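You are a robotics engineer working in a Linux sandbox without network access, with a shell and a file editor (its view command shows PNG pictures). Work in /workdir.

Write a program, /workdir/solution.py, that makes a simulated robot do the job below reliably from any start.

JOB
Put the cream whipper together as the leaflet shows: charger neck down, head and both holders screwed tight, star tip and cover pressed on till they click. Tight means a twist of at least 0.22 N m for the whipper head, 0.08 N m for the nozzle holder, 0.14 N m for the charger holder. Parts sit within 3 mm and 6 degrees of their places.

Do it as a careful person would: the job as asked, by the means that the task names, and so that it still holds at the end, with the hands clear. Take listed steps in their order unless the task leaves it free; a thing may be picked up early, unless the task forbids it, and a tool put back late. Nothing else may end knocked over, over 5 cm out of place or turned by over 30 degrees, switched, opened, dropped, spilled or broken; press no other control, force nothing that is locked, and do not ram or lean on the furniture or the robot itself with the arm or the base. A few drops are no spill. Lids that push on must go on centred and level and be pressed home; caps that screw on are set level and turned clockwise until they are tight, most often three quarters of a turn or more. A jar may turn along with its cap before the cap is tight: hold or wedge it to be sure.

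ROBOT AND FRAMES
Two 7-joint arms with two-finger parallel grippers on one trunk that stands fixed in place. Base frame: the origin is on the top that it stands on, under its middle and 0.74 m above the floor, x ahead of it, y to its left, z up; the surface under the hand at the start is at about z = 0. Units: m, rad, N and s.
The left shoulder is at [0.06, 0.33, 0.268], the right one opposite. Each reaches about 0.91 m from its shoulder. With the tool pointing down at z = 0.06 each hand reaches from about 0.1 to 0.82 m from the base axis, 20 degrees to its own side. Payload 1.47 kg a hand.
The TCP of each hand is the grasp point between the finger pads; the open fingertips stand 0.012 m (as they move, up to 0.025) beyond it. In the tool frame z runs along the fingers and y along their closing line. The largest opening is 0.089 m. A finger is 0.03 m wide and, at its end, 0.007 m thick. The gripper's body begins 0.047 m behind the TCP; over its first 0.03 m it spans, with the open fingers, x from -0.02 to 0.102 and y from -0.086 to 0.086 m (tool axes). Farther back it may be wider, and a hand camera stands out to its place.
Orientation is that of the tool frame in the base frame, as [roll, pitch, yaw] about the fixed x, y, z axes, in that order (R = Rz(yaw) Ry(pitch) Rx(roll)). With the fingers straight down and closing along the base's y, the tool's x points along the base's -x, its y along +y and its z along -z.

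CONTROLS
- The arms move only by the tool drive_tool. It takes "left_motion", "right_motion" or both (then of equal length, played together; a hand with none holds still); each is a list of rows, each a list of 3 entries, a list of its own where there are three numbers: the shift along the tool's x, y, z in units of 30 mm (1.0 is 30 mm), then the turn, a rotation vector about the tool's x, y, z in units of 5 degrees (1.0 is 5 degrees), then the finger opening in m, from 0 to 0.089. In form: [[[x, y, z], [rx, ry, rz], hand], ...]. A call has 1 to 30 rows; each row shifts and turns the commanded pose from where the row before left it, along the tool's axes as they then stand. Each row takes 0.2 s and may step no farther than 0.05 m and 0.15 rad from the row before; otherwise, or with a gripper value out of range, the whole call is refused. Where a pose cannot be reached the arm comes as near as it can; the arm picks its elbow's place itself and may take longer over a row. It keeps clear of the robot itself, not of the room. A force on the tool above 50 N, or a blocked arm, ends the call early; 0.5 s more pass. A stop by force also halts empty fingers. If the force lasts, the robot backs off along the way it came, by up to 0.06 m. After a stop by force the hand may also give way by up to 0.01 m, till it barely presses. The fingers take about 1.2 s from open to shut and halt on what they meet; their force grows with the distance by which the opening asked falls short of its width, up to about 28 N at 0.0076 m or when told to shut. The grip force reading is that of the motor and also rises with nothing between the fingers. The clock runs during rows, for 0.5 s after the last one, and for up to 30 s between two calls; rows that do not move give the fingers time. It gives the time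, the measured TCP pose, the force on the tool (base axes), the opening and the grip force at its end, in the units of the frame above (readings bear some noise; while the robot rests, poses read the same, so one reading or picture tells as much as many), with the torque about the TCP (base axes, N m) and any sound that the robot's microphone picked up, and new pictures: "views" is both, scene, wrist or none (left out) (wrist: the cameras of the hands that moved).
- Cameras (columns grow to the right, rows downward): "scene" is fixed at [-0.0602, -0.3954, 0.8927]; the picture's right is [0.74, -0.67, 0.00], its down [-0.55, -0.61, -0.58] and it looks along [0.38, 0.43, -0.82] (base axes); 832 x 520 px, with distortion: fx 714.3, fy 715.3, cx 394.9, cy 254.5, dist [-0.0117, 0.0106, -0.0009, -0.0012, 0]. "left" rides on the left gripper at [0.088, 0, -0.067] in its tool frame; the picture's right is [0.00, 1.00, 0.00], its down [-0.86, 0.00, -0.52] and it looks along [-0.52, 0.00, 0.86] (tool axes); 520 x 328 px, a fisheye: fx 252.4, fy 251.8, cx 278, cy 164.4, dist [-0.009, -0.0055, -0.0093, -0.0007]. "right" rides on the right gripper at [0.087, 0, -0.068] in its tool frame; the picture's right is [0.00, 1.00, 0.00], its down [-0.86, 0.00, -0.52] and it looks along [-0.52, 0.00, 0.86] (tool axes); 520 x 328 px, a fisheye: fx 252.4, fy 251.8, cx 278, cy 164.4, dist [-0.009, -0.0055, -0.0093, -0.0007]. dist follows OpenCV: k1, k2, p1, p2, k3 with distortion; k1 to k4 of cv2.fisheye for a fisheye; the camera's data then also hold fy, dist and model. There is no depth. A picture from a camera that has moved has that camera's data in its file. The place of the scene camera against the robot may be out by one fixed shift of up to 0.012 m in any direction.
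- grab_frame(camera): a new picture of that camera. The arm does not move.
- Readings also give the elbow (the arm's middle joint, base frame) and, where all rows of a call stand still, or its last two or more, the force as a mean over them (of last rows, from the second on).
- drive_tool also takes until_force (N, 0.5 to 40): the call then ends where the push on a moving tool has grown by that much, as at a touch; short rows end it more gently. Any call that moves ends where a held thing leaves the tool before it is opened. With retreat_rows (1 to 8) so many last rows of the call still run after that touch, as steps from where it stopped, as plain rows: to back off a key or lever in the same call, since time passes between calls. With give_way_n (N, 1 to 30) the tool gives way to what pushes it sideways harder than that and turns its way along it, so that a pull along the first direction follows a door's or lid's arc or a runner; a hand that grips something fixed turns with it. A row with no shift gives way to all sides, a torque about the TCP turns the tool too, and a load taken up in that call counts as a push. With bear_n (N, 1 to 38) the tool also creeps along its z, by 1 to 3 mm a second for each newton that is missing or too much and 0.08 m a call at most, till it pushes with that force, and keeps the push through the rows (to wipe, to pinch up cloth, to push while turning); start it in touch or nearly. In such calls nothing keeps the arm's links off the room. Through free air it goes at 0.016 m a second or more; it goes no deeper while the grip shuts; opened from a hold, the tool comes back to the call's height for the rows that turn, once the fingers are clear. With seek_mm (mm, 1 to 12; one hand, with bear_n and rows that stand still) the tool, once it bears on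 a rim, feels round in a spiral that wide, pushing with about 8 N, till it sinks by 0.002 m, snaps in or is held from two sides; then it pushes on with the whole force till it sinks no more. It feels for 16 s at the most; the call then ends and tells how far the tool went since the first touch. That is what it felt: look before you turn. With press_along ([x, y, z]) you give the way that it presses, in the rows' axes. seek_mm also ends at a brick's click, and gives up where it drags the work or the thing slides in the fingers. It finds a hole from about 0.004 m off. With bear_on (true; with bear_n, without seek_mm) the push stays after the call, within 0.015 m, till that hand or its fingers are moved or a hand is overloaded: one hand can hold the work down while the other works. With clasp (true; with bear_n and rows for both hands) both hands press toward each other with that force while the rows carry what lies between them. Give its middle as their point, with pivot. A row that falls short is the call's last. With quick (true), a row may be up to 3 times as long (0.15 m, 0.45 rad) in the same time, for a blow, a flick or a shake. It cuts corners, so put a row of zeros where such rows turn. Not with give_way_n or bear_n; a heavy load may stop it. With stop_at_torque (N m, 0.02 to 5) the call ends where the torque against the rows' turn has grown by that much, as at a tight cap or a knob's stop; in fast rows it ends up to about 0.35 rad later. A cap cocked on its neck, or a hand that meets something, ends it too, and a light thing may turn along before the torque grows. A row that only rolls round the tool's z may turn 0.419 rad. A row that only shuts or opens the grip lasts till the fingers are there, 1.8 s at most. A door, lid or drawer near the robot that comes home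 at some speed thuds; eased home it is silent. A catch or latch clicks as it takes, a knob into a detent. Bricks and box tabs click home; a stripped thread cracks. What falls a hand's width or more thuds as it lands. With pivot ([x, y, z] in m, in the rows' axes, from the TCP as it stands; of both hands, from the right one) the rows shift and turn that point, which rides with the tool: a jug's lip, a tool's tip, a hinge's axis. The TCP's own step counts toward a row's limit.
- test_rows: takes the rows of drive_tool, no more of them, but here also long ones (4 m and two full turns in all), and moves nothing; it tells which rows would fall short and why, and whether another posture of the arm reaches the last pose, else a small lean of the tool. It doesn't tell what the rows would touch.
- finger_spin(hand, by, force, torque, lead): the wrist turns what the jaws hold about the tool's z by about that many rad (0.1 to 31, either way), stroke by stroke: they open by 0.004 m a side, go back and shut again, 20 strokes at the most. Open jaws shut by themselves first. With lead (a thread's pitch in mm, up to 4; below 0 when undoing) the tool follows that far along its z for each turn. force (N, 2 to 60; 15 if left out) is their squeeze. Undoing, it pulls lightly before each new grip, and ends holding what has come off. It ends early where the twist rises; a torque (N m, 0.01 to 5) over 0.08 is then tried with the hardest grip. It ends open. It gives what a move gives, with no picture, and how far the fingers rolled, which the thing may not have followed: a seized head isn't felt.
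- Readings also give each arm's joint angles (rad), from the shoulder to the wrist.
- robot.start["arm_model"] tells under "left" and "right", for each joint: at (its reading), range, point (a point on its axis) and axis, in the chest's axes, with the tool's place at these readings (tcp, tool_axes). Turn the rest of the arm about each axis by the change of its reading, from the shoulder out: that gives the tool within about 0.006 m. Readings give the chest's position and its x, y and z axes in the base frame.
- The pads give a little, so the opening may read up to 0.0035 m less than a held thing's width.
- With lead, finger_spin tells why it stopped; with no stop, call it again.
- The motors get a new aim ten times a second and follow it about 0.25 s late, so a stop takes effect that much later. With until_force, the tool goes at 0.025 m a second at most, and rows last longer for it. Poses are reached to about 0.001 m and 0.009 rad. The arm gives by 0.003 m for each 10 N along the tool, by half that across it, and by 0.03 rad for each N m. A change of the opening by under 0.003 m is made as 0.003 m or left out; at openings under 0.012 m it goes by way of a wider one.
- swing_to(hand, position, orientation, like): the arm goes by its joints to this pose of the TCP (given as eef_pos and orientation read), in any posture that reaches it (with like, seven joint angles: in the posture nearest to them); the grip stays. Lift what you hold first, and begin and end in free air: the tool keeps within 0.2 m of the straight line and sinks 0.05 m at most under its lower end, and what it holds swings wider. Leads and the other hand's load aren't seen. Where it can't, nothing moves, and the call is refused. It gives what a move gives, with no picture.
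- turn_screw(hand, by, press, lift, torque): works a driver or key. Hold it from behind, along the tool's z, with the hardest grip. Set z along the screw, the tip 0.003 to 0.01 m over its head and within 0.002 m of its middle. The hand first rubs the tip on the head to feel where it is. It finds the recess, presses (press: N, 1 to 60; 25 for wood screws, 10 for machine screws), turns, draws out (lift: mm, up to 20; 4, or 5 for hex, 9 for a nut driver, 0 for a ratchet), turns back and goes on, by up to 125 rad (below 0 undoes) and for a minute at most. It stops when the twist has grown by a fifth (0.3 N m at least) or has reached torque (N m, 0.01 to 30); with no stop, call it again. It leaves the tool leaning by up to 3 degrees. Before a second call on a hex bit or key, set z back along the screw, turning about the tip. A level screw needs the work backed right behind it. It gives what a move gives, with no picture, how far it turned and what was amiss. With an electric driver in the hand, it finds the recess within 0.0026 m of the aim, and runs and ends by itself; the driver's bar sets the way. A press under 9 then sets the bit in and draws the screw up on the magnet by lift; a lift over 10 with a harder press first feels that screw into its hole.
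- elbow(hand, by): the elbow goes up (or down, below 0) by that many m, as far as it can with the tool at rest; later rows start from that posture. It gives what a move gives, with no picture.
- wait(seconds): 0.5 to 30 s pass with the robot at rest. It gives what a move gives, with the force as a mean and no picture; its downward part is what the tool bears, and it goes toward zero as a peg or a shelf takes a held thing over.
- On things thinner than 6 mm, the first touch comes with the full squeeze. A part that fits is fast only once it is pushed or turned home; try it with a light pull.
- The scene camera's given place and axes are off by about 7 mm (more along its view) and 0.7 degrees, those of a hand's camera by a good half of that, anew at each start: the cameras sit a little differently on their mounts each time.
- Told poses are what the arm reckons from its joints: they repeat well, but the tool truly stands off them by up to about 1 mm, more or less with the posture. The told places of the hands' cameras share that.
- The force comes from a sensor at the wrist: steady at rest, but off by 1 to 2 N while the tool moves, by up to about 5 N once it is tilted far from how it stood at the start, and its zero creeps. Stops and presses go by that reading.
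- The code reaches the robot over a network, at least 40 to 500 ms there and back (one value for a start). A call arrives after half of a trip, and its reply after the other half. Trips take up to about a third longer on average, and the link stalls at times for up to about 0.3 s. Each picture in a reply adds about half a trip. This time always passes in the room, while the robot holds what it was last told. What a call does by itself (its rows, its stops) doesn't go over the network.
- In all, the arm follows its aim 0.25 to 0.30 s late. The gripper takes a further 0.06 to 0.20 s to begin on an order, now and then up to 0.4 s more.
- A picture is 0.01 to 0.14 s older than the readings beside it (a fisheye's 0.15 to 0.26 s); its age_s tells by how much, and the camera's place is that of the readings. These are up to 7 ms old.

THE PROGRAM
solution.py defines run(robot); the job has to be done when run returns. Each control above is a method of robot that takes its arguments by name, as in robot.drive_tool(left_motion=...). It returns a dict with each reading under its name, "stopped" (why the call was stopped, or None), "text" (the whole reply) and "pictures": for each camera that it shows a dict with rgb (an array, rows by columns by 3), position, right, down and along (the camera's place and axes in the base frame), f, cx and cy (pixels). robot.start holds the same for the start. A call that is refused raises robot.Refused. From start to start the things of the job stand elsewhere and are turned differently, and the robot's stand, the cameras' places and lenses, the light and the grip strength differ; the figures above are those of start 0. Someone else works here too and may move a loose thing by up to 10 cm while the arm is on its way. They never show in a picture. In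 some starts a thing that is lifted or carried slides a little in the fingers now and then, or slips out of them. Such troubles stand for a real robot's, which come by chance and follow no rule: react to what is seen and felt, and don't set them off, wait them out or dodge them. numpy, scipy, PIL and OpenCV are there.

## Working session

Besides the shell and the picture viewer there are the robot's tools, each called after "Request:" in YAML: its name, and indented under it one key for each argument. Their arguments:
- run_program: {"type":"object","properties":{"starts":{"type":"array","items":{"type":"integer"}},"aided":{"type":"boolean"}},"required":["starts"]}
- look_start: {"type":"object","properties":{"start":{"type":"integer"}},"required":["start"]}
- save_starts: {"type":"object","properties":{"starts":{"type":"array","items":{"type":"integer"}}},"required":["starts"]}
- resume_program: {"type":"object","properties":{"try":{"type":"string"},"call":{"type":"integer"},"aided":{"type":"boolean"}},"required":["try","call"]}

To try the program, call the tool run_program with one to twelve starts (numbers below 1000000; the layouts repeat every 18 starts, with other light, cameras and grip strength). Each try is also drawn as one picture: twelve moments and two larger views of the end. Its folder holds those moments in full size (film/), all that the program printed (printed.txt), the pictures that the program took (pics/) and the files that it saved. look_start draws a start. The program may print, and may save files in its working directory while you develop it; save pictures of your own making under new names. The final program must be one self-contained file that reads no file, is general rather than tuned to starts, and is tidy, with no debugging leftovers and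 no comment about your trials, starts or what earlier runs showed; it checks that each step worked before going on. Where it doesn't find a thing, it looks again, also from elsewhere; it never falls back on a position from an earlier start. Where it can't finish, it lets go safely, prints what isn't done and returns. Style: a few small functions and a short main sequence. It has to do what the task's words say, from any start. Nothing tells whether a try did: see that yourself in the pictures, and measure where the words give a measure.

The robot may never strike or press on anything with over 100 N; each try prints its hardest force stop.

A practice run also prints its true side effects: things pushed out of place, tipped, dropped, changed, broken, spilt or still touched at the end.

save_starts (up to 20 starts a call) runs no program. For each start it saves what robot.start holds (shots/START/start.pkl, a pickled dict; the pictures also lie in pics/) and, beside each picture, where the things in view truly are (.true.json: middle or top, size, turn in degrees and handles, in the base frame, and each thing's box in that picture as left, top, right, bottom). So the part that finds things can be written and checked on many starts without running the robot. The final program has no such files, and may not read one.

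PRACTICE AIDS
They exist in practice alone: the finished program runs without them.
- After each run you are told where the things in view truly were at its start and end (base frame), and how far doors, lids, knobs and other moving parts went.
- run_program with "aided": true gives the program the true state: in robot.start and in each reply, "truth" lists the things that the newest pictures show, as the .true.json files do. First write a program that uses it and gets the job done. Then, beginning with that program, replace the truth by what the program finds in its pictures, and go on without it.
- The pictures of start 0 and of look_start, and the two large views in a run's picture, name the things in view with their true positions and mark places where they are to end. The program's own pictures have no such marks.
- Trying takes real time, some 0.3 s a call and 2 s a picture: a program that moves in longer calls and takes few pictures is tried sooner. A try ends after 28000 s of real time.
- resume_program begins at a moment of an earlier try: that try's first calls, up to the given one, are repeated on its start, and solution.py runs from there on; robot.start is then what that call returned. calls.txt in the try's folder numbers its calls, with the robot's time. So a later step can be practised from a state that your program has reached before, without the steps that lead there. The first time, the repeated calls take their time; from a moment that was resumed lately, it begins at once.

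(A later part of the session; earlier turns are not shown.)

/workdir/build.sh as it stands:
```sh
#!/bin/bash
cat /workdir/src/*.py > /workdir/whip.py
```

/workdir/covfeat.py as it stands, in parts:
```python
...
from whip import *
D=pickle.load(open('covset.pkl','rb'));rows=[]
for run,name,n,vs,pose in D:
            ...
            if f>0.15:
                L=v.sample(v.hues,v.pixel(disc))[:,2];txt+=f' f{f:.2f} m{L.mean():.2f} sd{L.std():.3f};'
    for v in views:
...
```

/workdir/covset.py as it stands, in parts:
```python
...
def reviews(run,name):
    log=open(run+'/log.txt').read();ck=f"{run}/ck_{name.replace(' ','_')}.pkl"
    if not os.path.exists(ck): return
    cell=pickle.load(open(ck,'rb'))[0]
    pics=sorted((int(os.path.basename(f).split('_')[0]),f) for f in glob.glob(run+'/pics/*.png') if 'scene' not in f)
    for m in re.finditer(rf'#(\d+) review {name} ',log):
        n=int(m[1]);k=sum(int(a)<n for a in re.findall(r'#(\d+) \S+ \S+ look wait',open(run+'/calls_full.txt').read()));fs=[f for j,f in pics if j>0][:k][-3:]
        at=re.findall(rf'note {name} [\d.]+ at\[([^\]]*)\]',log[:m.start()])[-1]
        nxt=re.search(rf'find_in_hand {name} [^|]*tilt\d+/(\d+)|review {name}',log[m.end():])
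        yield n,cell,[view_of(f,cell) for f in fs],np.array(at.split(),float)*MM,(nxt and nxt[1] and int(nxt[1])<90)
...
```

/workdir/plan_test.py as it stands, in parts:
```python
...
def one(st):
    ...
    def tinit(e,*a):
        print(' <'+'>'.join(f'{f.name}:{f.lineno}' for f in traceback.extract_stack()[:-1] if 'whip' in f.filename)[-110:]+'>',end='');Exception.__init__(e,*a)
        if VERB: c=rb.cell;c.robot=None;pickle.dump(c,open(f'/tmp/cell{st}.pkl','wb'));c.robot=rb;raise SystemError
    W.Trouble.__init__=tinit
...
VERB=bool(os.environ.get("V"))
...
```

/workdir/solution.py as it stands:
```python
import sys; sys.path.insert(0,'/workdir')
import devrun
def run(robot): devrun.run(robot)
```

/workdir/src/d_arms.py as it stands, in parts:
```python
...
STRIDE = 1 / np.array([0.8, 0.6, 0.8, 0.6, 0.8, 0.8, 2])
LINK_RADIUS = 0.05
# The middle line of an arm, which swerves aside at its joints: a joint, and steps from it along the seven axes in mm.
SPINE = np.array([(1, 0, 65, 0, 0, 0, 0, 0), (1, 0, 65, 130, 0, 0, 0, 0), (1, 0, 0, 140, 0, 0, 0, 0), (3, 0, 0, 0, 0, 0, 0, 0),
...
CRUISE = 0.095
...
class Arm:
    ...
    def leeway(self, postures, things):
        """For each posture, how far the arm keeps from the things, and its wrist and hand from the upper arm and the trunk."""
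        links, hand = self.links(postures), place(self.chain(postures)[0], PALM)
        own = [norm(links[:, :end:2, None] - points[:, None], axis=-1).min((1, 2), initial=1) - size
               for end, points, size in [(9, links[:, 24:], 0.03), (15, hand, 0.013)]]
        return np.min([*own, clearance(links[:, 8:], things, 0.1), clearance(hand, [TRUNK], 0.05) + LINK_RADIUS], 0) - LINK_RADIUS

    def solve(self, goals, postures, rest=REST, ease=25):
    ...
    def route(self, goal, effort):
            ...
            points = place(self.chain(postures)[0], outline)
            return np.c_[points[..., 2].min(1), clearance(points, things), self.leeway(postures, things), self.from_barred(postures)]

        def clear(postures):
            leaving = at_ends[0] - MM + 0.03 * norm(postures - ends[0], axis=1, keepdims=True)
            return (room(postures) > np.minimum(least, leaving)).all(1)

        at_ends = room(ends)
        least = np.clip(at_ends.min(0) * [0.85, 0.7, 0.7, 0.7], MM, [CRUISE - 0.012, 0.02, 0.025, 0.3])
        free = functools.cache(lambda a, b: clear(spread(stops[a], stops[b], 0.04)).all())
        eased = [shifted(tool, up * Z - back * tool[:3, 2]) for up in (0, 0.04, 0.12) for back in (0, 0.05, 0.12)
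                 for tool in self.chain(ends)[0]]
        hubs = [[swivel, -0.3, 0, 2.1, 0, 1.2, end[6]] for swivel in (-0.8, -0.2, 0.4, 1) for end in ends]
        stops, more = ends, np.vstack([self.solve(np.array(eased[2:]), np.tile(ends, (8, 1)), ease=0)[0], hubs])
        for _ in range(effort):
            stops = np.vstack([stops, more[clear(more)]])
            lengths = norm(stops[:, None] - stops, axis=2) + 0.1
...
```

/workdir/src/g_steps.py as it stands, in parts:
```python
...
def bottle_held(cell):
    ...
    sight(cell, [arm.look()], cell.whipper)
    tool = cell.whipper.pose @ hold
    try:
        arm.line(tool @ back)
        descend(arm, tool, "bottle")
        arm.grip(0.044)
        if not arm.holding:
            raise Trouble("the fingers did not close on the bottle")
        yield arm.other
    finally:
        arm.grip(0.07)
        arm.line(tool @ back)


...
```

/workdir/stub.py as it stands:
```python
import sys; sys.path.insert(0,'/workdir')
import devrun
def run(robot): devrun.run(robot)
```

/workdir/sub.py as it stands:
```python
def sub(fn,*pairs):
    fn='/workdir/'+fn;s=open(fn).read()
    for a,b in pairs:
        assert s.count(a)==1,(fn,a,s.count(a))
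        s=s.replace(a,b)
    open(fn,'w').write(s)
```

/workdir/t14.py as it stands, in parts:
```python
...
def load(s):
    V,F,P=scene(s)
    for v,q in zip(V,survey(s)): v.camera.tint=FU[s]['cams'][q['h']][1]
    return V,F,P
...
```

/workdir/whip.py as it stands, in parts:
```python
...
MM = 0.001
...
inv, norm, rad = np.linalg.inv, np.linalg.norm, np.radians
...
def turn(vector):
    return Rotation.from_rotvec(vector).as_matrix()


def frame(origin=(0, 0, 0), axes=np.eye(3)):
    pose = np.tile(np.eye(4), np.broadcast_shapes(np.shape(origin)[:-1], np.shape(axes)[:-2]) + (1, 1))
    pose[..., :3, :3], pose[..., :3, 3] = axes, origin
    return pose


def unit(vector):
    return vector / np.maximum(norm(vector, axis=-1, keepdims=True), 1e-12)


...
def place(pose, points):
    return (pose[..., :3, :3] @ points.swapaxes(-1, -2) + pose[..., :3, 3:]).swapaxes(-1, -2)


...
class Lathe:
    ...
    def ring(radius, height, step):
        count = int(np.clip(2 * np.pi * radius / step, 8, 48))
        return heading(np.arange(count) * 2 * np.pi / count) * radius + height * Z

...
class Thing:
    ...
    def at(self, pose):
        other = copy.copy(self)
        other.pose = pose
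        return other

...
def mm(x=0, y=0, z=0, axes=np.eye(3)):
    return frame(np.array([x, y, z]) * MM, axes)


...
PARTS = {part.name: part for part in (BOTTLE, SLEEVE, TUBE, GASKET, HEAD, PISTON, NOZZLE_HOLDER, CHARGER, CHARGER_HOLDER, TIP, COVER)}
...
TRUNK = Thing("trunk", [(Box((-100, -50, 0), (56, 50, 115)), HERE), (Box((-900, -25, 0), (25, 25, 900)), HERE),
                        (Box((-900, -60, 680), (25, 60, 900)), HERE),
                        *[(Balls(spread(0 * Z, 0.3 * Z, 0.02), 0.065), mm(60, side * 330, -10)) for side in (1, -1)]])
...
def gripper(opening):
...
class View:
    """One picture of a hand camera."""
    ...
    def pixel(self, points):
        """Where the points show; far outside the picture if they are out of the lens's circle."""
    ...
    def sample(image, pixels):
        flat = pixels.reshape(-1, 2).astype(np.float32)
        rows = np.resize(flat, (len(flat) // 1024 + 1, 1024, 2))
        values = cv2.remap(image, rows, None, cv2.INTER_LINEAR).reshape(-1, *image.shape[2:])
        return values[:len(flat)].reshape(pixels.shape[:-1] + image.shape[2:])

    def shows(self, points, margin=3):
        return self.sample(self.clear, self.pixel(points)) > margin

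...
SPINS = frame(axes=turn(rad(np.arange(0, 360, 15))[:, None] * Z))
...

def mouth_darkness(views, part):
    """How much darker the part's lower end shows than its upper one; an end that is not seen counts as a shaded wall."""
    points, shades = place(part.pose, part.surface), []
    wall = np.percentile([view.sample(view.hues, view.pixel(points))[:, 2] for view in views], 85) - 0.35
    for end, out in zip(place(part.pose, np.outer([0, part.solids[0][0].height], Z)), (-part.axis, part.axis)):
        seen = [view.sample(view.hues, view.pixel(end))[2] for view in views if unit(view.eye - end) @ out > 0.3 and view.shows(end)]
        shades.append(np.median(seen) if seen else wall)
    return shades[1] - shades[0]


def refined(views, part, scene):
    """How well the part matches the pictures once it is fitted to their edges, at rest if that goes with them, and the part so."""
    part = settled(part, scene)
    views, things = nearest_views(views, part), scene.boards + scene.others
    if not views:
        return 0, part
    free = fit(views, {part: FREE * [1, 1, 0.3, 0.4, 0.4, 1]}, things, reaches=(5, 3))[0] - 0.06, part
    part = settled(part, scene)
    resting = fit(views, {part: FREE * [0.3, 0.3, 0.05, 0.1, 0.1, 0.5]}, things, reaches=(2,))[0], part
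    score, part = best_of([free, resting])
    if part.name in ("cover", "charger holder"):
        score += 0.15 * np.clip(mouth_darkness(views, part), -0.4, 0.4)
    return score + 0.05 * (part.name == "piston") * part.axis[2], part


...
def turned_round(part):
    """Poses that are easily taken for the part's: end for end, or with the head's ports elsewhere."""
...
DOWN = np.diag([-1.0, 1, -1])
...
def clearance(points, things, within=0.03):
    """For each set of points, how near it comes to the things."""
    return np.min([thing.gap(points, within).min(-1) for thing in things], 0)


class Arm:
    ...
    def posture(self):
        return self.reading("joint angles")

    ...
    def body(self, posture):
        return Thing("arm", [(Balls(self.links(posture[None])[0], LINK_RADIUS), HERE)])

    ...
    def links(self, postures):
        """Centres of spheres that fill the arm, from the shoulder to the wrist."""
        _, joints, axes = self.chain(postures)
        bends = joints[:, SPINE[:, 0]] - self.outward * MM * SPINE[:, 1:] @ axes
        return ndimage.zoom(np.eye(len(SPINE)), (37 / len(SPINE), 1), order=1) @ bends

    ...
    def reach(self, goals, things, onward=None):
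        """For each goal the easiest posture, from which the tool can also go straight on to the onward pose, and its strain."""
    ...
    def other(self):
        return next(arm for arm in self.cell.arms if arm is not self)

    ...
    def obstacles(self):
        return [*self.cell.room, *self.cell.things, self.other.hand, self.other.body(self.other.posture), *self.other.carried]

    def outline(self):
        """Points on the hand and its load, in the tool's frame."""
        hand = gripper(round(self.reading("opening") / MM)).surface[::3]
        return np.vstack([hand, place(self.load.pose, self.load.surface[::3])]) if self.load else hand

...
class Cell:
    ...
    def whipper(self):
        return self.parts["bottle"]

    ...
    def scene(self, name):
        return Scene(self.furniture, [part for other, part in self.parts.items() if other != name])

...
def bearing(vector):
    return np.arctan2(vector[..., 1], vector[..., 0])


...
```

View /workdir/v/cov.png

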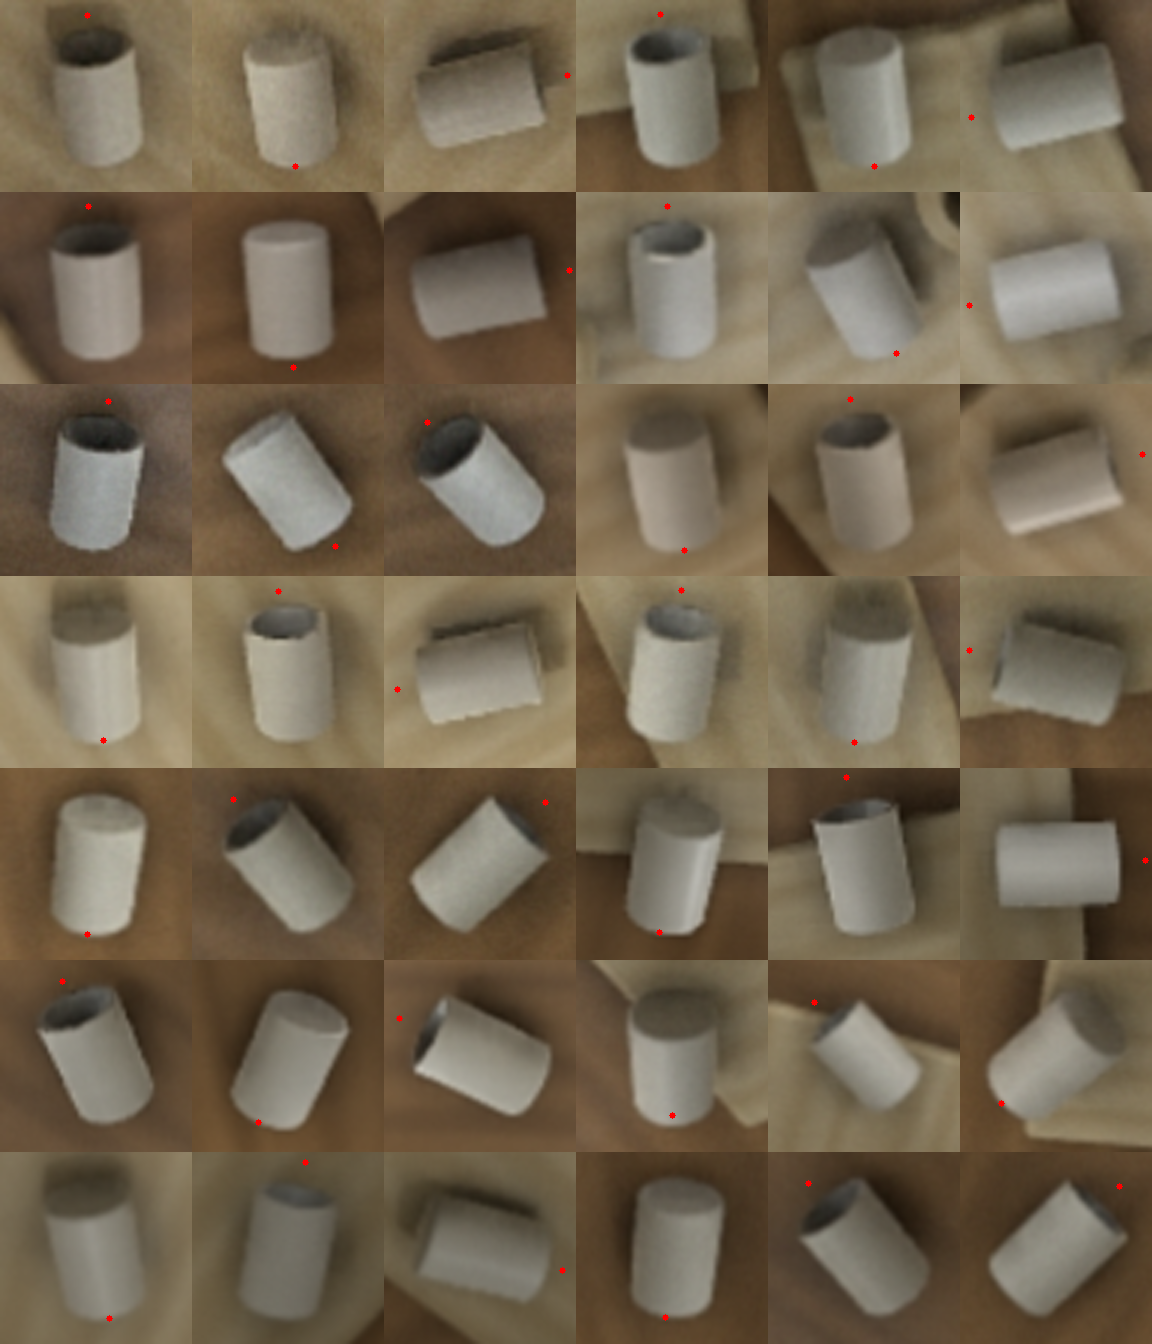

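```bash
cd /workdir && python - <<'EOF'
from sub import sub
sub('covfeat.py',("L=v.sample(v.hues,v.pixel(disc))[:,2];txt+=f' f{f:.2f} m{L.mean():.2f} sd{L.std():.3f};'","H=v.sample(v.hues,v.pixel(disc));L=H[:,2];W=v.sample(v.hues,v.pixel(part.centre));txt+=f' f{f:.2f} cool{(H.mean(0)-W)@[-1,1,0]:.2f} sd{L.std():.2f};'"))
EOF
python covfeat.py cover; python covfeat.py 'charger holder'
```

```text
start0 921  | MOUTH f0.47 cool-0.18 sd0.16; | top f0.48 cool-0.13 sd0.08;
start1 883  | MOUTH f0.45 cool-0.03 sd0.29; | top f0.48 cool-0.15 sd0.05;
start12 985  | MOUTH f0.45 cool-0.14 sd0.17; | top f0.28 cool-0.05 sd0.06;
start13 892  | MOUTH f0.45 cool-0.05 sd0.17; | top f0.44 cool-0.19 sd0.07;
start13 1089  | MOUTH f0.47 cool-0.12 sd0.17; f0.54 cool-0.11 sd0.21; | top f0.21 cool-0.07 sd0.11;
start15 948  | MOUTH f0.45 cool-0.03 sd0.14; | top f0.48 cool-0.14 sd0.06;
start16 919  | MOUTH f0.44 cool-0.00 sd0.14; | top f0.49 cool-0.22 sd0.05;
start17 886  | MOUTH f0.45 cool-0.00 sd0.13; | top f0.48 cool-0.22 sd0.04;
start17 1065  | MOUTH f0.37 cool-0.07 sd0.17; f0.16 cool-0.12 sd0.13; | top f0.47 cool-0.07 sd0.07;
start8 941  | MOUTH f0.23 cool-0.10 sd0.22; | top f0.50 cool-0.14 sd0.07;
start8 1117  | MOUTH f0.43 cool-0.04 sd0.21; f0.19 cool-0.10 sd0.30; | top f0.44 cool-0.09 sd0.08;
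start9 915  | MOUTH f0.20 cool-0.11 sd0.10; | top f0.65 cool-0.23 sd0.09; f0.48 cool-0.19 sd0.07;
start9 1105  | MOUTH f0.26 cool-0.01 sd0.05; | top f0.47 cool-0.25 sd0.08; f0.18 cool-0.19 sd0.09;
start9 1290  | MOUTH f0.34 cool-0.05 sd0.19; f0.15 cool-0.08 sd0.15; | top f0.48 cool-0.07 sd0.08;
start0 661  | MOUTH | top f0.41 cool-0.40 sd0.08;
start1 658  | MOUTH f0.36 cool-0.20 sd0.32; | top f0.38 cool-0.21 sd0.10;
start12 750  | MOUTH f0.36 cool-0.14 sd0.24; | top f0.38 cool-0.32 sd0.32;
start13 619  | MOUTH f0.36 cool-0.15 sd0.25; | top f0.17 cool-0.19 sd0.13;
start15 664  | MOUTH f0.36 cool-0.03 sd0.22; | top f0.37 cool-0.63 sd0.10;
start16 667  | MOUTH f0.33 cool0.35 sd0.04; | top f0.38 cool-0.58 sd0.06;
start17 657  | MOUTH f0.16 cool-0.14 sd0.24; | top f0.58 cool-0.24 sd0.08;
start8 652  | MOUTH f0.19 cool-0.30 sd0.26; | top f0.41 cool-0.31 sd0.11;
start9 679  | MOUTH f0.36 cool-0.22 sd0.21; | top f0.18 cool-0.28 sd0.17;
```

```bash
cd /workdir && cat > /tmp/e1.py <<'EOF'
from sub import sub
s=open('src/cc_search.py').read()
a=s.index('def mouth_darkness');b=s.index('def refined')
s=s[:a]+'''def hollowness(views, part, end):
    """How much the part's lower (0) or upper (1) end looks like an opening.

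    An opening is dark and uneven. A closed end is even, and takes on the warm colour of the wood that lights it.
    """
    solid, marks = part.solids[0][0], []
    disc = place(part.pose, np.vstack([solid.ring(share * solid.radius, end * solid.height, MM) for share in (0.2, 0.45, 0.65)]))
    for view in views:
        if unit(view.eye - disc.mean(0)) @ part.axis * (2 * end - 1) > 0.15 and view.shows(disc).all():
            hues = view.sample(view.hues, view.pixel(disc)) - view.sample(view.hues, view.pixel(part.centre))
            marks.append(hues.mean(0) @ [-2, 2, -0.5] + 2 * hues[:, 2].std())
    return np.mean(marks or 0.25)


'''+s[b:]
s=s.replace("0.15 * np.clip(mouth_darkness(views, part), -0.4, 0.4)","0.2 * np.clip(hollowness(views, part, 0) - hollowness(views, part, 1), -0.3, 0.3)")
open('src/cc_search.py','w').write(s)
EOF
python /tmp/e1.py && ./build.sh && cat > /tmp/a4.py <<'EOF'
import pickle,sys,warnings
warnings.simplefilter('ignore')
sys.path.insert(0,'/workdir')
from whip import *
D=pickle.load(open('covset.pkl','rb'))
for run,name,n,vs,pose in D:
    views=[View(l,c,gripper(89).at(h),gripper(89).at(mm(0,0,2000))) for l,c,h in vs];part=PARTS[name].at(pose)
    cell=pickle.load(open(f"{run}/ck_{name.replace(' ','_')}.pkl",'rb'))[0]
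    a,b=refined(views,part,cell.scene(name)),refined(views,turned_round(part)[0],cell.scene(name))
    print(run[9:],name,n,f'mouth {hollowness(views,a[1],0):.2f} top {hollowness(views,a[1],1):.2f} right {a[0]:.2f} wrong {b[0]:.2f}','!!'*int(a[0]<b[0]+0.04))
EOF
python /tmp/a4.py
```

```text
start0 cover 921 mouth 0.51 top 0.11 right 0.54 wrong 0.37 
start0 charger holder 661 mouth 0.25 top -0.34 right 0.69 wrong 0.45 
start1 cover 883 mouth 0.89 top 0.03 right 0.60 wrong 0.49 
start1 charger holder 658 mouth 0.95 top -0.29 right 0.87 wrong 0.58 
start12 cover 985 mouth 0.66 top 0.14 right 0.71 wrong 0.60 
start12 charger holder 750 mouth 0.79 top 0.05 right 0.68 wrong 0.41 
start13 cover 892 mouth 0.54 top 0.07 right 0.57 wrong 0.45 
start13 cover 1089 mouth 0.76 top 0.22 right 0.74 wrong 0.66 
start13 charger holder 619 mouth 0.80 top -0.42 right 0.69 wrong 0.43 
start15 cover 948 mouth 0.57 top 0.14 right 0.56 wrong 0.43 
start15 charger holder 664 mouth 0.53 top -0.80 right 0.70 wrong 0.41 
start16 cover 919 mouth 0.56 top 0.01 right 0.55 wrong 0.39 
start16 charger holder 667 mouth 0.71 top -0.59 right 0.66 wrong 0.40 
start17 cover 886 mouth 0.52 top -0.03 right 0.55 wrong 0.43 
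start17 cover 1065 mouth 0.56 top 0.14 right 0.69 wrong 0.59 
start17 charger holder 657 mouth 0.41 top -0.14 right 0.71 wrong 0.59 
start8 cover 941 mouth 0.64 top 0.09 right 0.64 wrong 0.52 
start8 cover 1117 mouth 0.76 top 0.19 right 0.67 wrong 0.56 
start8 charger holder 652 mouth 0.40 top -0.34 right 0.74 wrong 0.45 
start9 cover 915 mouth 0.35 top 0.10 right 0.58 wrong 0.46 
start9 cover 1105 mouth 0.30 top 0.04 right 0.58 wrong 0.44 
start9 cover 1290 mouth 0.58 top 0.19 right 0.62 wrong 0.48 
start9 charger holder 679 mouth 0.87 top -0.37 right 0.67 wrong 0.45 
```

```bash
cd /workdir && (timeout 575 python plan_test.py 0 1 2 3 5 6 7 8 9 10 11 12 > /tmp/pt1.txt 2>&1; grep -E '^==|Trouble|HIT|short|Stopped|Error|route4' /tmp/pt1.txt | cut -c1-230)
```

```text
== 0 cpu 68 calls 708 t 1302
== 1 cpu 34 calls 665 t 1237
== 2 cpu 48 calls 693 t 1285
   nozzle holder: (r lean75 z15 w22+16 0s) <run:1794>fit_part:1763>screw_tight:1722>bottle_held:1641>park:1049>park:967>go:946> [hold left az50 [2.  5.7]] st298 st298 st298 st298 827s cpu9 route1 right 1s n0 park route4 right 4s n
== 3 cpu 90 calls 717 t 1336
== 5 cpu 73 calls 720 t 1334
== 6 cpu 104 calls 698 t 1294
   star tip: (l lean90 z11 w19+16 0s) <run:1794>fit_part:1763>press_home:1615>park:1049>park:967>go:946> 1181s cpu39 route1 left 3s n0 park route4 left 29s n0 park
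   cover: (l lean90 z17 w20+16 0s) <run:1794>fit_part:1763>press_home:1615>park:1049>park:967>go:946> 1290s cpu35 route1 left 3s n0 park route4 left 26s n0 parkThe whipper is put together.
== 7 cpu 54 calls 675 t 1257
== 8 cpu 67 calls 705 t 1311
   gasket: (none 0s) (l lean0 z-9 w43+16 0s) (l lean30 z9 w7+16 1s) 347s cpu7 short left 2mm [ 0.4 -0.4 -0.1  3.  -0.   0.5  1.4] unpeg short left 2mm [ 0.4 -0.4 -0.1  3.  -0.   0.5  1.4] grip route1 right 1s n0 watch
== 9 cpu 86 calls 685 t 1275
== 10 cpu 48 calls 695 t 1285
   nozzle holder: (r lean75 z15 w22+16 0s) <run:1794>fit_part:1763>screw_tight:1722>bottle_held:1641>park:1049>park:967>go:946> [hold left az55 [2.2 3.7]] st297 st295 st295 st295 813s cpu9 route1 right 1s n0 park route4 right 4s n
== 11 cpu 53 calls 668 t 1240
== 12 cpu 81 calls 687 t 1273
```

```bash
cd /workdir && (timeout 575 python plan_test.py 13 14 16 17 > /tmp/pt2.txt 2>&1; grep -E '^==|Trouble|HIT|short|Stopped|Error|route4' /tmp/pt2.txt | cut -c1-230)
```

```text
== 13 cpu 88 calls 711 t 1314
== 14 cpu 55 calls 718 t 1323
== 16 cpu 71 calls 479 t 775
   gasket: <run:1794>fit_part:1762>put_on:1568>fetch:1386>locate:1126>look_round:1091>park:967>go:946> (none 0s) (l lean0 z-9 w43+16 0s) (l lean30 z9 w7+16 0s) 358s cpu9 route1 right 0s n0 park route4 right 1s n0 park route1 left 
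   head: (l lean0 z15 w57+16 0s) [hold right az85 [3.9 3.9]] <run:1794>fit_part:1763>screw_tight:1723>come_over:1606>go:946>Trouble with the head: the left arm finds no free way.
 [hold right az85 [3.9 3.9]] <run:1794>fit_part:1763>screw_tight:1723>come_over:1606>go:946>Trouble with the head: the left arm finds no free way.
 [hold right az85 [3.9 3.9]] <run:1794>fit_part:1763>screw_tight:1723>come_over:1606>go:946>Trouble with the head: the left arm finds no free way.
 [hold right az85 [3.9 3.9]] <run:1794>fit_part:1763>screw_tight:1723>come_over:1606>go:946>Trouble with the head: the left arm finds no free way.
 [hold right az85 [3.9 3.9]] <run:1794>fit_part:1763>screw_tight:1723>come_over:1606>go:946>Trouble with the head: the left arm finds no free way.
 [hold right az85 [3.9 3.9]] <run:1794>fit_part:1763>screw_tight:1723>come_over:1606>go:946>Trouble with the head: the left arm finds no free way.
 [hold right az85 [3.9 3.9]] <run:1794>fit_part:1763>screw_tight:1723>come_over:1606>go:946>Trouble with the head: the left arm finds no free way.
 [hold right az85 [3.9 3.9]] <run:1794>fit_part:1763>screw_tight:1723>come_over:1606>go:946>Trouble with the head: the left arm finds no free way.
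 <run:1794>fit_part:1767>Stopped, since the head could not be fitted. Not fitted: head, piston, nozzle holder, charger, charger holder, star tip, cover.
== 17 cpu 38 calls 671 t 1248
```

```bash
cd /workdir && cat > /tmp/a5.py <<'EOF'
import pickle,sys,warnings,time
warnings.simplefilter('ignore')
sys.path.insert(0,'/workdir')
from whip import *
np.set_printoptions(precision=1,suppress=True,linewidth=250)
cell,n,tr=pickle.load(open('runs/049_start16/ck_piston.pkl','rb'))
cell.parts.update({k:v for k,v in pickle.load(open('runs/049_start16/ck_head.pkl','rb'))[0].parts.items() if k not in('head','bottle')})
holds = mm(0, 0, 82, turn(rad(np.arange(0, 360, 5))[:, None] * Z) @ turn(rad(90.5) * Y) @ DOWN) @ frame(-0.015 * Z)
things, back = [*cell.room, *cell.things], frame(-0.06 * Z)
tools = cell.whipper.pose @ holds
room = np.min([clearance(place(tools @ frame(-way * Z), gripper(70).surface), things) for way in (0, 0.03, 0.06)], 0)
above= frame(cell.whipper.pose[:3, 3] + 0.17 * Z, DOWN)[None]
az=np.degrees(bearing(-tools[:,:3,2]));ok=room>5*MM
for arm in cell.arms:
    worker = arm.other.body(arm.other.reach(above, things)[0][0])
    postures, strain = arm.reach(tools @ back, things, tools)
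    s1=arm.reach(tools@back,things)[1];s2=arm.reach(tools,things)[1]
    crowding = 30 * (0.16 - clearance(arm.links(postures)[:, 8:31], [worker], 0.16))
    for k in np.flatnonzero(ok&np.isfinite(s1+s2)): print(arm.side,round(az[k]),np.array([strain[k],s1[k],s2[k],crowding[k]]),postures[k])
EOF
python /tmp/a5.py; grep -n "bottle_held" runs/049_start16/calls_full.txt | head -8 | cut -c1-150
```

```text
left 79 [3.8 3.2 3.6 0. ] [ 1.9 -1.4 -2.1  2.8  0.6  0.3 -2.6]
left 84 [5.  4.1 4.2 0. ] [ 1.8 -1.5 -2.1  2.9  0.8  0.3 -2.9]
right -151 [4.2 3.8 4.1 0. ] [ 0.6 -1.1  2.2  3.  -0.5  0.7  2.8]
right 94 [2.3 2.3 2.4 4.8] [ 1.4  1.3 -0.   0.9 -0.4  2.4  2.8]
268:  #337 615s w851 bottle_held swing l  p[304.9 178.  191.7] F[ 0.1  0.3 -0.4] Mz0.010 o65.5 g0 j7 -0.34 
269:  #338 617s w852 bottle_held swing l  p[337.4 367.4 275.8] F[-0.3  0.  -0.2] Mz-0.020 o65.5 g0 j7 -1.19 
270:  #339 620s w854 bottle_held swing l  p[219.8 519.9 350.3] F[ 0.   0.4 -0.1] Mz0.000 o65.5 g0 j7 -2.03 
271:  #340 621s w854 bottle_held drive r  p[ 268.7 -115.2  173.5] F[-0.4 -1.6 -1. ] Mz-0.240 o88.7 g0 j7 -1.26 
272:  #341 623s w856 bottle_held swing r  p[ 301.1 -312.2  251.1] F[-0.2 -0.4 -0.5] Mz-0.070 o88.7 g0 j7 -1.64 
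273:  #342 625s w857 bottle_held swing r  p[ 220.5 -519.2  350. ] F[ 0.3 -0.5 -0.2] Mz-0.020 o88.7 g0 j7 -2.02 
274:  #343 627s w858 bottle_held drive l  p[219.7 519.9 350.2] F[ 0.1  0.4 -0.2] Mz0.000 o69.7 g0 j7 -2.03 
275:  #344 629s w860 bottle_held swing l  p[361.  402.8 304.5] F[ 0.   0.7 -0.2] Mz-0.030 o69.7 g0 j7 -2.23 
```

```bash
cd /workdir; grep -E "bottle_held" runs/049_start16/calls_full.txt | sed -n 8,16p | cut -c1-150; grep -n "^== 16" -A6 /tmp/pt2.txt | cut -c1-200; python - <<'EOF'
import pickle,sys,warnings
warnings.simplefilter('ignore')
sys.path.insert(0,'/workdir')
from whip import *
cell=pickle.load(open('runs/049_start16/ck_piston.pkl','rb'))[0]
print({k:np.round(v.centre,3).tolist() for k,v in cell.parts.items()})
EOF
```

```text
  #344 629s w860 bottle_held swing l  p[361.  402.8 304.5] F[ 0.   0.7 -0.2] Mz-0.030 o69.7 g0 j7 -2.23 
  #345 631s w861 bottle_held swing l  p[410.3 218.9 233.1] F[ 0.2  0.9 -0.3] Mz-0.030 o69.7 g0 j7 -2.43 
  #346 633s w862 bottle_held swing l  p[237.7  25.9  81.6] F[ 0.7  1.1 -0.3] Mz-0.060 o69.7 g0 j7 -2.67 
  #349 636s w865 bottle_held drive l  p[238.1  26.4  80.7] F[0.2 0.9 0. ] Mz0.000 o69.7 g0 j7 -2.68 
  #350 639s w867 bottle_held drive l {'until_force': 5} p[227.8 -31.7  81.7] F[0.3 1.3 0.1] Mz-0.020 o69.7 g0 j7 -2.70 
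  #351 641s w873 bottle_held drive l  p[227.8 -31.6  81.8] F[0.1 1.2 0.7] Mz-0.010 o51.1 g22 j7 -2.70 
  #390 728s w1300 bottle_held drive l  p[227.4 -31.2  81.7] F[ 0.4  1.  -0.2] Mz-0.040 o69.7 g0 j7 -2.69 
  #391 730s w1301 bottle_held drive l  p[238.3  27.1  81.3] F[0.7 0.7 0. ] Mz-0.060 o69.7 g0 j7 -2.64 
  #541 1005s w1754 bottle_held swing r  p[ 319.5 -284.9  287. ] F[ 0.3 -1.   0.1] Mz-0.020 o88.7 g0 j7 -0.43 
25:== 16 cpu 71 calls 479 t 775
26-   sleeve: (r lean0 z33 w7+16 1s) 166s cpu5
27-   measuring tube: (r lean30 z46 w29+16 6s) 230s cpu10
28-   gasket: <run:1794>fit_part:1762>put_on:1568>fetch:1386>locate:1126>look_round:1091>park:967>go:946> (none 0s) (l lean0 z-9 w43+16 0s) (l lean30 z9 w7+16 0s) 358s cpu9 route1 right 0s n0 park rou
29-   head: (l lean0 z15 w57+16 0s) [hold right az85 [3.9 3.9]] <run:1794>fit_part:1763>screw_tight:1723>come_over:1606>go:946>Trouble with the head: the left arm finds no free way.
30- [hold right az85 [3.9 3.9]] <run:1794>fit_part:1763>screw_tight:1723>come_over:1606>go:946>Trouble with the head: the left arm finds no free way.
31- [hold right az85 [3.9 3.9]] <run:1794>fit_part:1763>screw_tight:1723>come_over:1606>go:946>Trouble with the head: the left arm finds no free way.
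{'charger': [0.401, -0.314, 0.042], 'star tip': [0.321, -0.266, 0.018], 'charger holder': [0.281, -0.083, 0.016], 'piston': [0.372, -0.183, 0.027], 'cover': [0.403, -0.214, 0.02], 'nozzle holder': [0.244, -0.197, 0.021], 'bottle': [0.226, -0.057, 0.082]}
```

```bash
cd /workdir && python - <<'EOF'
from sub import sub
sub('plan_test.py',("        if VERB: c=rb.cell","        if VERB and any(os.environ['V'] in (f.name,'1') for f in traceback.extract_stack()): c=rb.cell"))
EOF
V=come_over NP=1 timeout 300 python plan_test.py 16 | tail -2 | cut -c1-600; python - <<'EOF'
import pickle,sys,warnings
warnings.simplefilter('ignore')
sys.path.insert(0,'/workdir')
from whip import *
np.set_printoptions(precision=2,suppress=True,linewidth=250)
c=pickle.load(open('/tmp/cell16.pkl','rb'))
for a in c.arms: print(a.side,a.posture,a.pose[:3,3],a.barred)
L,R=c.arms
print(R.links(R.posture[None])[0][8::2])
print({k:np.round(v.centre,3).tolist() for k,v in c.parts.items()})
above=frame(c.whipper.pose[:3,3]+0.2*Z,DOWN)@SPINS
print(L.reach(above,L.obstacles())[1], clearance(place(above,L.outline()),[R.body(R.posture)],0.1))
EOF
```

```text
   head: (l lean0 z15 w57+16 0s) [hold right az85 [3.9 3.9]] <run:1794>fit_part:1763>screw_tight:1723>come_over:1606>go:946>route1 left 2s n0 park [ 0.9 -0.2  0.2  2.3  0.   1.   0.3]>[-0.2 -0.9 -0.4  2.3 -0.3  1.7 -2. ] route1 right 3s n0 bottle_held [-0.2 -0.9 -0.4  2.3 -0.3  1.7 -2. ]>[ 0.5 -1.1  2.2  2.9 -0.5  0.7  2.7]

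left [-0.18 -0.88 -0.4   2.32 -0.3   1.66 -2.04] [0.22 0.52 0.35] []
right [ 1.27  1.09 -0.02  1.33 -0.29  2.28  2.93] [ 0.23 -0.04  0.08] []
[[ 0.13 -0.11  0.35]
 [ 0.17 -0.07  0.36]
 [ 0.21 -0.08  0.36]
 [ 0.23 -0.    0.35]
 [ 0.22  0.04  0.34]
 [ 0.18  0.05  0.34]
 [ 0.2   0.1   0.29]
 [ 0.22  0.14  0.24]
 [ 0.27  0.16  0.22]
 [ 0.28  0.19  0.18]
 [ 0.26  0.21  0.16]
 [ 0.23  0.21  0.15]
 [ 0.24  0.21  0.1 ]
 [ 0.25  0.18  0.08]
 [ 0.24  0.12  0.08]]
{'charger': [0.4, -0.314, 0.042], 'star tip': [0.321, -0.266, 0.019], 'charger holder': [0.281, -0.082, 0.016], 'piston': [0.372, -0.183, 0.028], 'cover': [0.403, -0.214, 0.02], 'nozzle holder': [0.244, -0.196, 0.022], 'bottle': [0.228, -0.059, 0.085]}
[inf inf inf inf inf inf inf inf inf inf inf inf inf inf inf inf inf inf inf inf inf inf inf inf] [-0.05 -0.05 -0.04 -0.05 -0.04 -0.04 -0.04 -0.04 -0.04 -0.04 -0.04 -0.04 -0.04 -0.04 -0.04 -0.04 -0.04 -0.04 -0.04 -0.04 -0.05 -0.05 -0.05 -0.05]
```

```bash
cd /workdir && cat > /tmp/e1.py <<'EOF'
from sub import sub
sub('src/g_steps.py',
('''        crowding = 30 * (0.16 - clearance(arm.links(postures)[:, 8:31], [worker], 0.16))
        costs.append(np.where(room > 5 * MM, strain + crowding, np.inf))
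''','''        gap = clearance(arm.links(postures)[:, 8:31], [worker], 0.16)
        costs.append(np.where((room > 5 * MM) & (gap > 0.07), strain + 30 * (0.16 - gap), np.inf))
'''),
('''        yield arm.other
    finally:''','''        yield arm.other
    except Trouble:
        arm.barred.append(arm.posture)
        raise
    finally:'''))
sub('src/d_arms.py',
('return (room(postures) > np.minimum(least, leaving)).all(1)','return (room(postures) >= np.minimum(least, leaving)).all(1)'),
('[0.85, 0.7, 0.7, 0.7], MM, [CRUISE','[0.85, 0.7, 0.7, 0.7], 0, [CRUISE'))
EOF
python /tmp/e1.py && ./build.sh && NP=2 timeout 500 python plan_test.py 16 8 | cut -c1-250
```

```text
== 16 cpu 167 calls 730 t 1351
   sleeve: (r lean0 z33 w7+16 2s) 166s cpu6
   measuring tube: (r lean30 z46 w29+16 8s) 230s cpu13
   gasket: <run:1797>fit_part:1765>put_on:1568>fetch:1386>locate:1126>look_round:1091>park:967>go:946> (none 0s) (l lean0 z-9 w43+16 0s) (l lean30 z9 w7+16 1s) 358s cpu12 route1 right 0s n0 park route4 right 2s n0 park route1 left 2s n0 park
   head: (l lean0 z15 w57+16 0s) <run:1797>fit_part:1766>screw_tight:1725>bottle_held:1643>go:946>Trouble with the head: the right arm finds no free way.
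 [hold left az80 [3.9 8.6]] st236 st274 st239 st211 st277 598s cpu30 route1 left 2s n0 park route1 right 3s n0 bottle_held route4 right 15s n0 bottle_held handgap5
   piston: (r lean0 z27 w10+16 1s) 647s cpu3
   nozzle holder: (l lean90 z3 w22+16 5s) [hold right az-155 [3.9 3.9]] st297 st295 st295 st295 887s cpu49 route1 left 2s n0 reach_for route1 right 3s n0 bottle_held route4 right 19s n4 bottle_held route1 left 2s n0 come_over route1 left 1s n0 come_o
   charger: (r lean0 z41 w18+16 0s) 937s cpu3
   charger holder: (r lean75 z51 w30+16 0s) [hold right az-155 [3.9 3.9]] st297 st294 st294 st294 1169s cpu38 route1 right 3s n0 bottle_held route4 right 20s n5 bottle_held route1 left 2s n0 come_over route1 left 1s n0 come_over handgap30 route1 left
   star tip: (r lean90 z11 w19+16 0s) 1258s cpu4
   cover: (r lean90 z17 w20+16 3s) 1347s cpu7 route1 left 0s n0 watchThe whipper is put together.

== 8 cpu 72 calls 705 t 1311
   sleeve: (l lean0 z33 w7+16 2s) 164s cpu6
   measuring tube: (l lean75 z54 w29+16 3s) 226s cpu6
   gasket: (none 0s) (l lean0 z-9 w43+16 0s) (l lean30 z9 w7+16 1s) 347s cpu7 short left 2mm [ 0.4 -0.4 -0.1  3.  -0.   0.5  1.4] unpeg short left 2mm [ 0.4 -0.4 -0.1  3.  -0.   0.5  1.4] grip route1 right 1s n0 watch
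   head: (l lean0 z15 w57+16 0s) [hold left az55 [2.2 inf]] st228 st296 st246 st296 st246 550s cpu6 handgap9
   piston: (r lean0 z27 w10+16 1s) 603s cpu4
   nozzle holder: (r lean90 z17 w22+16 0s) [hold left az55 [2.2 inf]] st297 st295 st295 st295 816s cpu7 handgap30
   charger: (r lean0 z41 w18+16 0s) 869s cpu3
   charger holder: (l lean90 z53 w30+16 11s) [hold left az55 [2.2 inf]] st296 st291 st291 st291 1103s cpu19 handgap30
   star tip: (l lean60 z-1 w19+16 1s) 1201s cpu7
   cover: (r lean90 z17 w20+16 0s) 1307s cpu5The whipper is put together.
```

```bash
cd /workdir && cat > /tmp/e1.py <<'EOF'
from sub import sub
sub('src/d_arms.py',
('''        return np.min([*own, clearance(links[:, 8:], things, 0.1), clearance(hand, [TRUNK], 0.05) + LINK_RADIUS], 0) - LINK_RADIUS
''','''        return np.min([*own, clearance(links[:, 8:27], things, 0.1) - LINK_RADIUS,
                       clearance(links[:, 27:], things, 0.1) - WRIST_RADIUS, clearance(hand, [TRUNK], 0.05)], 0)
'''),
('''.min((1, 2), initial=1) - size
               for end, points, size in [(9, links[:, 24:], 0.03), (15, hand, 0.013)]]''','''.min((1, 2), initial=1) - LINK_RADIUS - size
               for end, points, size in [(9, links[:, 24:], 0.03), (15, hand, 0.013)]]'''),
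('LINK_RADIUS = 0.05\n','LINK_RADIUS, WRIST_RADIUS = 0.05, 0.04\n'))
EOF
python /tmp/e1.py && ./build.sh && python /tmp/a5.py
```

```text
left 54 [2.7 2.7 2.7 0. ] [ 2.2 -1.4 -2.1  2.4  0.2  0.8 -2.2]
left 59 [2.7 2.6 2.7 0. ] [ 2.1 -1.4 -2.1  2.5  0.3  0.7 -2.3]
left 64 [2.7 2.6 2.7 0. ] [ 2.1 -1.3 -2.1  2.6  0.4  0.6 -2.4]
left 69 [2.8 2.6 2.8 0. ] [ 2.  -1.4 -2.1  2.7  0.5  0.6 -2.5]
left 74 [3.  2.8 3.  0. ] [ 2.  -1.4 -2.1  2.8  0.5  0.4 -2.6]
left 79 [3.8 3.2 3.6 0. ] [ 1.9 -1.4 -2.1  2.8  0.6  0.3 -2.6]
left 84 [5.  4.1 4.2 0. ] [ 1.8 -1.5 -2.1  2.9  0.8  0.3 -2.9]
right -151 [4.2 3.8 4.1 0. ] [ 0.6 -1.1  2.2  3.  -0.5  0.7  2.8]
right 94 [2.3 2.3 2.4 4.8] [ 1.4  1.3 -0.   0.9 -0.4  2.4  2.8]
```

```bash
cd /workdir && NP=2 timeout 500 python plan_test.py 16 6 | grep -E '^==|Trouble|HIT|short|Stopped|Error|hold' | cut -c1-200; cp stub.py solution.py; rm -rf runs/0[0-3]* runs/04[0-4]*; df -h /workdir | tail -1
```

```text
== 16 cpu 88 calls 703 t 1302
   head: (l lean0 z15 w57+16 0s) [hold left az55 [2.7 3.9]] st245 st274 st266 st276 st258 572s cpu6 handgap9
   nozzle holder: (l lean90 z3 w22+16 5s) [hold left az55 [2.7 3.9]] st292 st275 st275 st276 848s cpu18 route1 left 2s n0 reach_for route4 left 4s n4 reach_for handgap30
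   charger holder: (r lean75 z51 w30+16 0s) [hold right az-50 [2.7 2.6]] st297 st294 st294 st294 1118s cpu14 route1 left 2s n0 come_over handgap30
== 6 cpu 118 calls 698 t 1294
   head: (l lean0 z15 w57+16 0s) [hold left az50 [2.1 4.8]] st298 st267 st297 st237 532s cpu6 route1 right 0s n0 watch handgap9
   nozzle holder: (r lean90 z17 w22+16 0s) [hold left az50 [2.1 4.8]] st298 st298 st298 st298 797s cpu5 handgap30
   charger holder: (r lean75 z51 w30+16 0s) [hold left az50 [2.1 2.2]] st298 st298 st298 st298 1072s cpu5 handgap30
/dev/vda        252G  3.4G   78G   5% /
```

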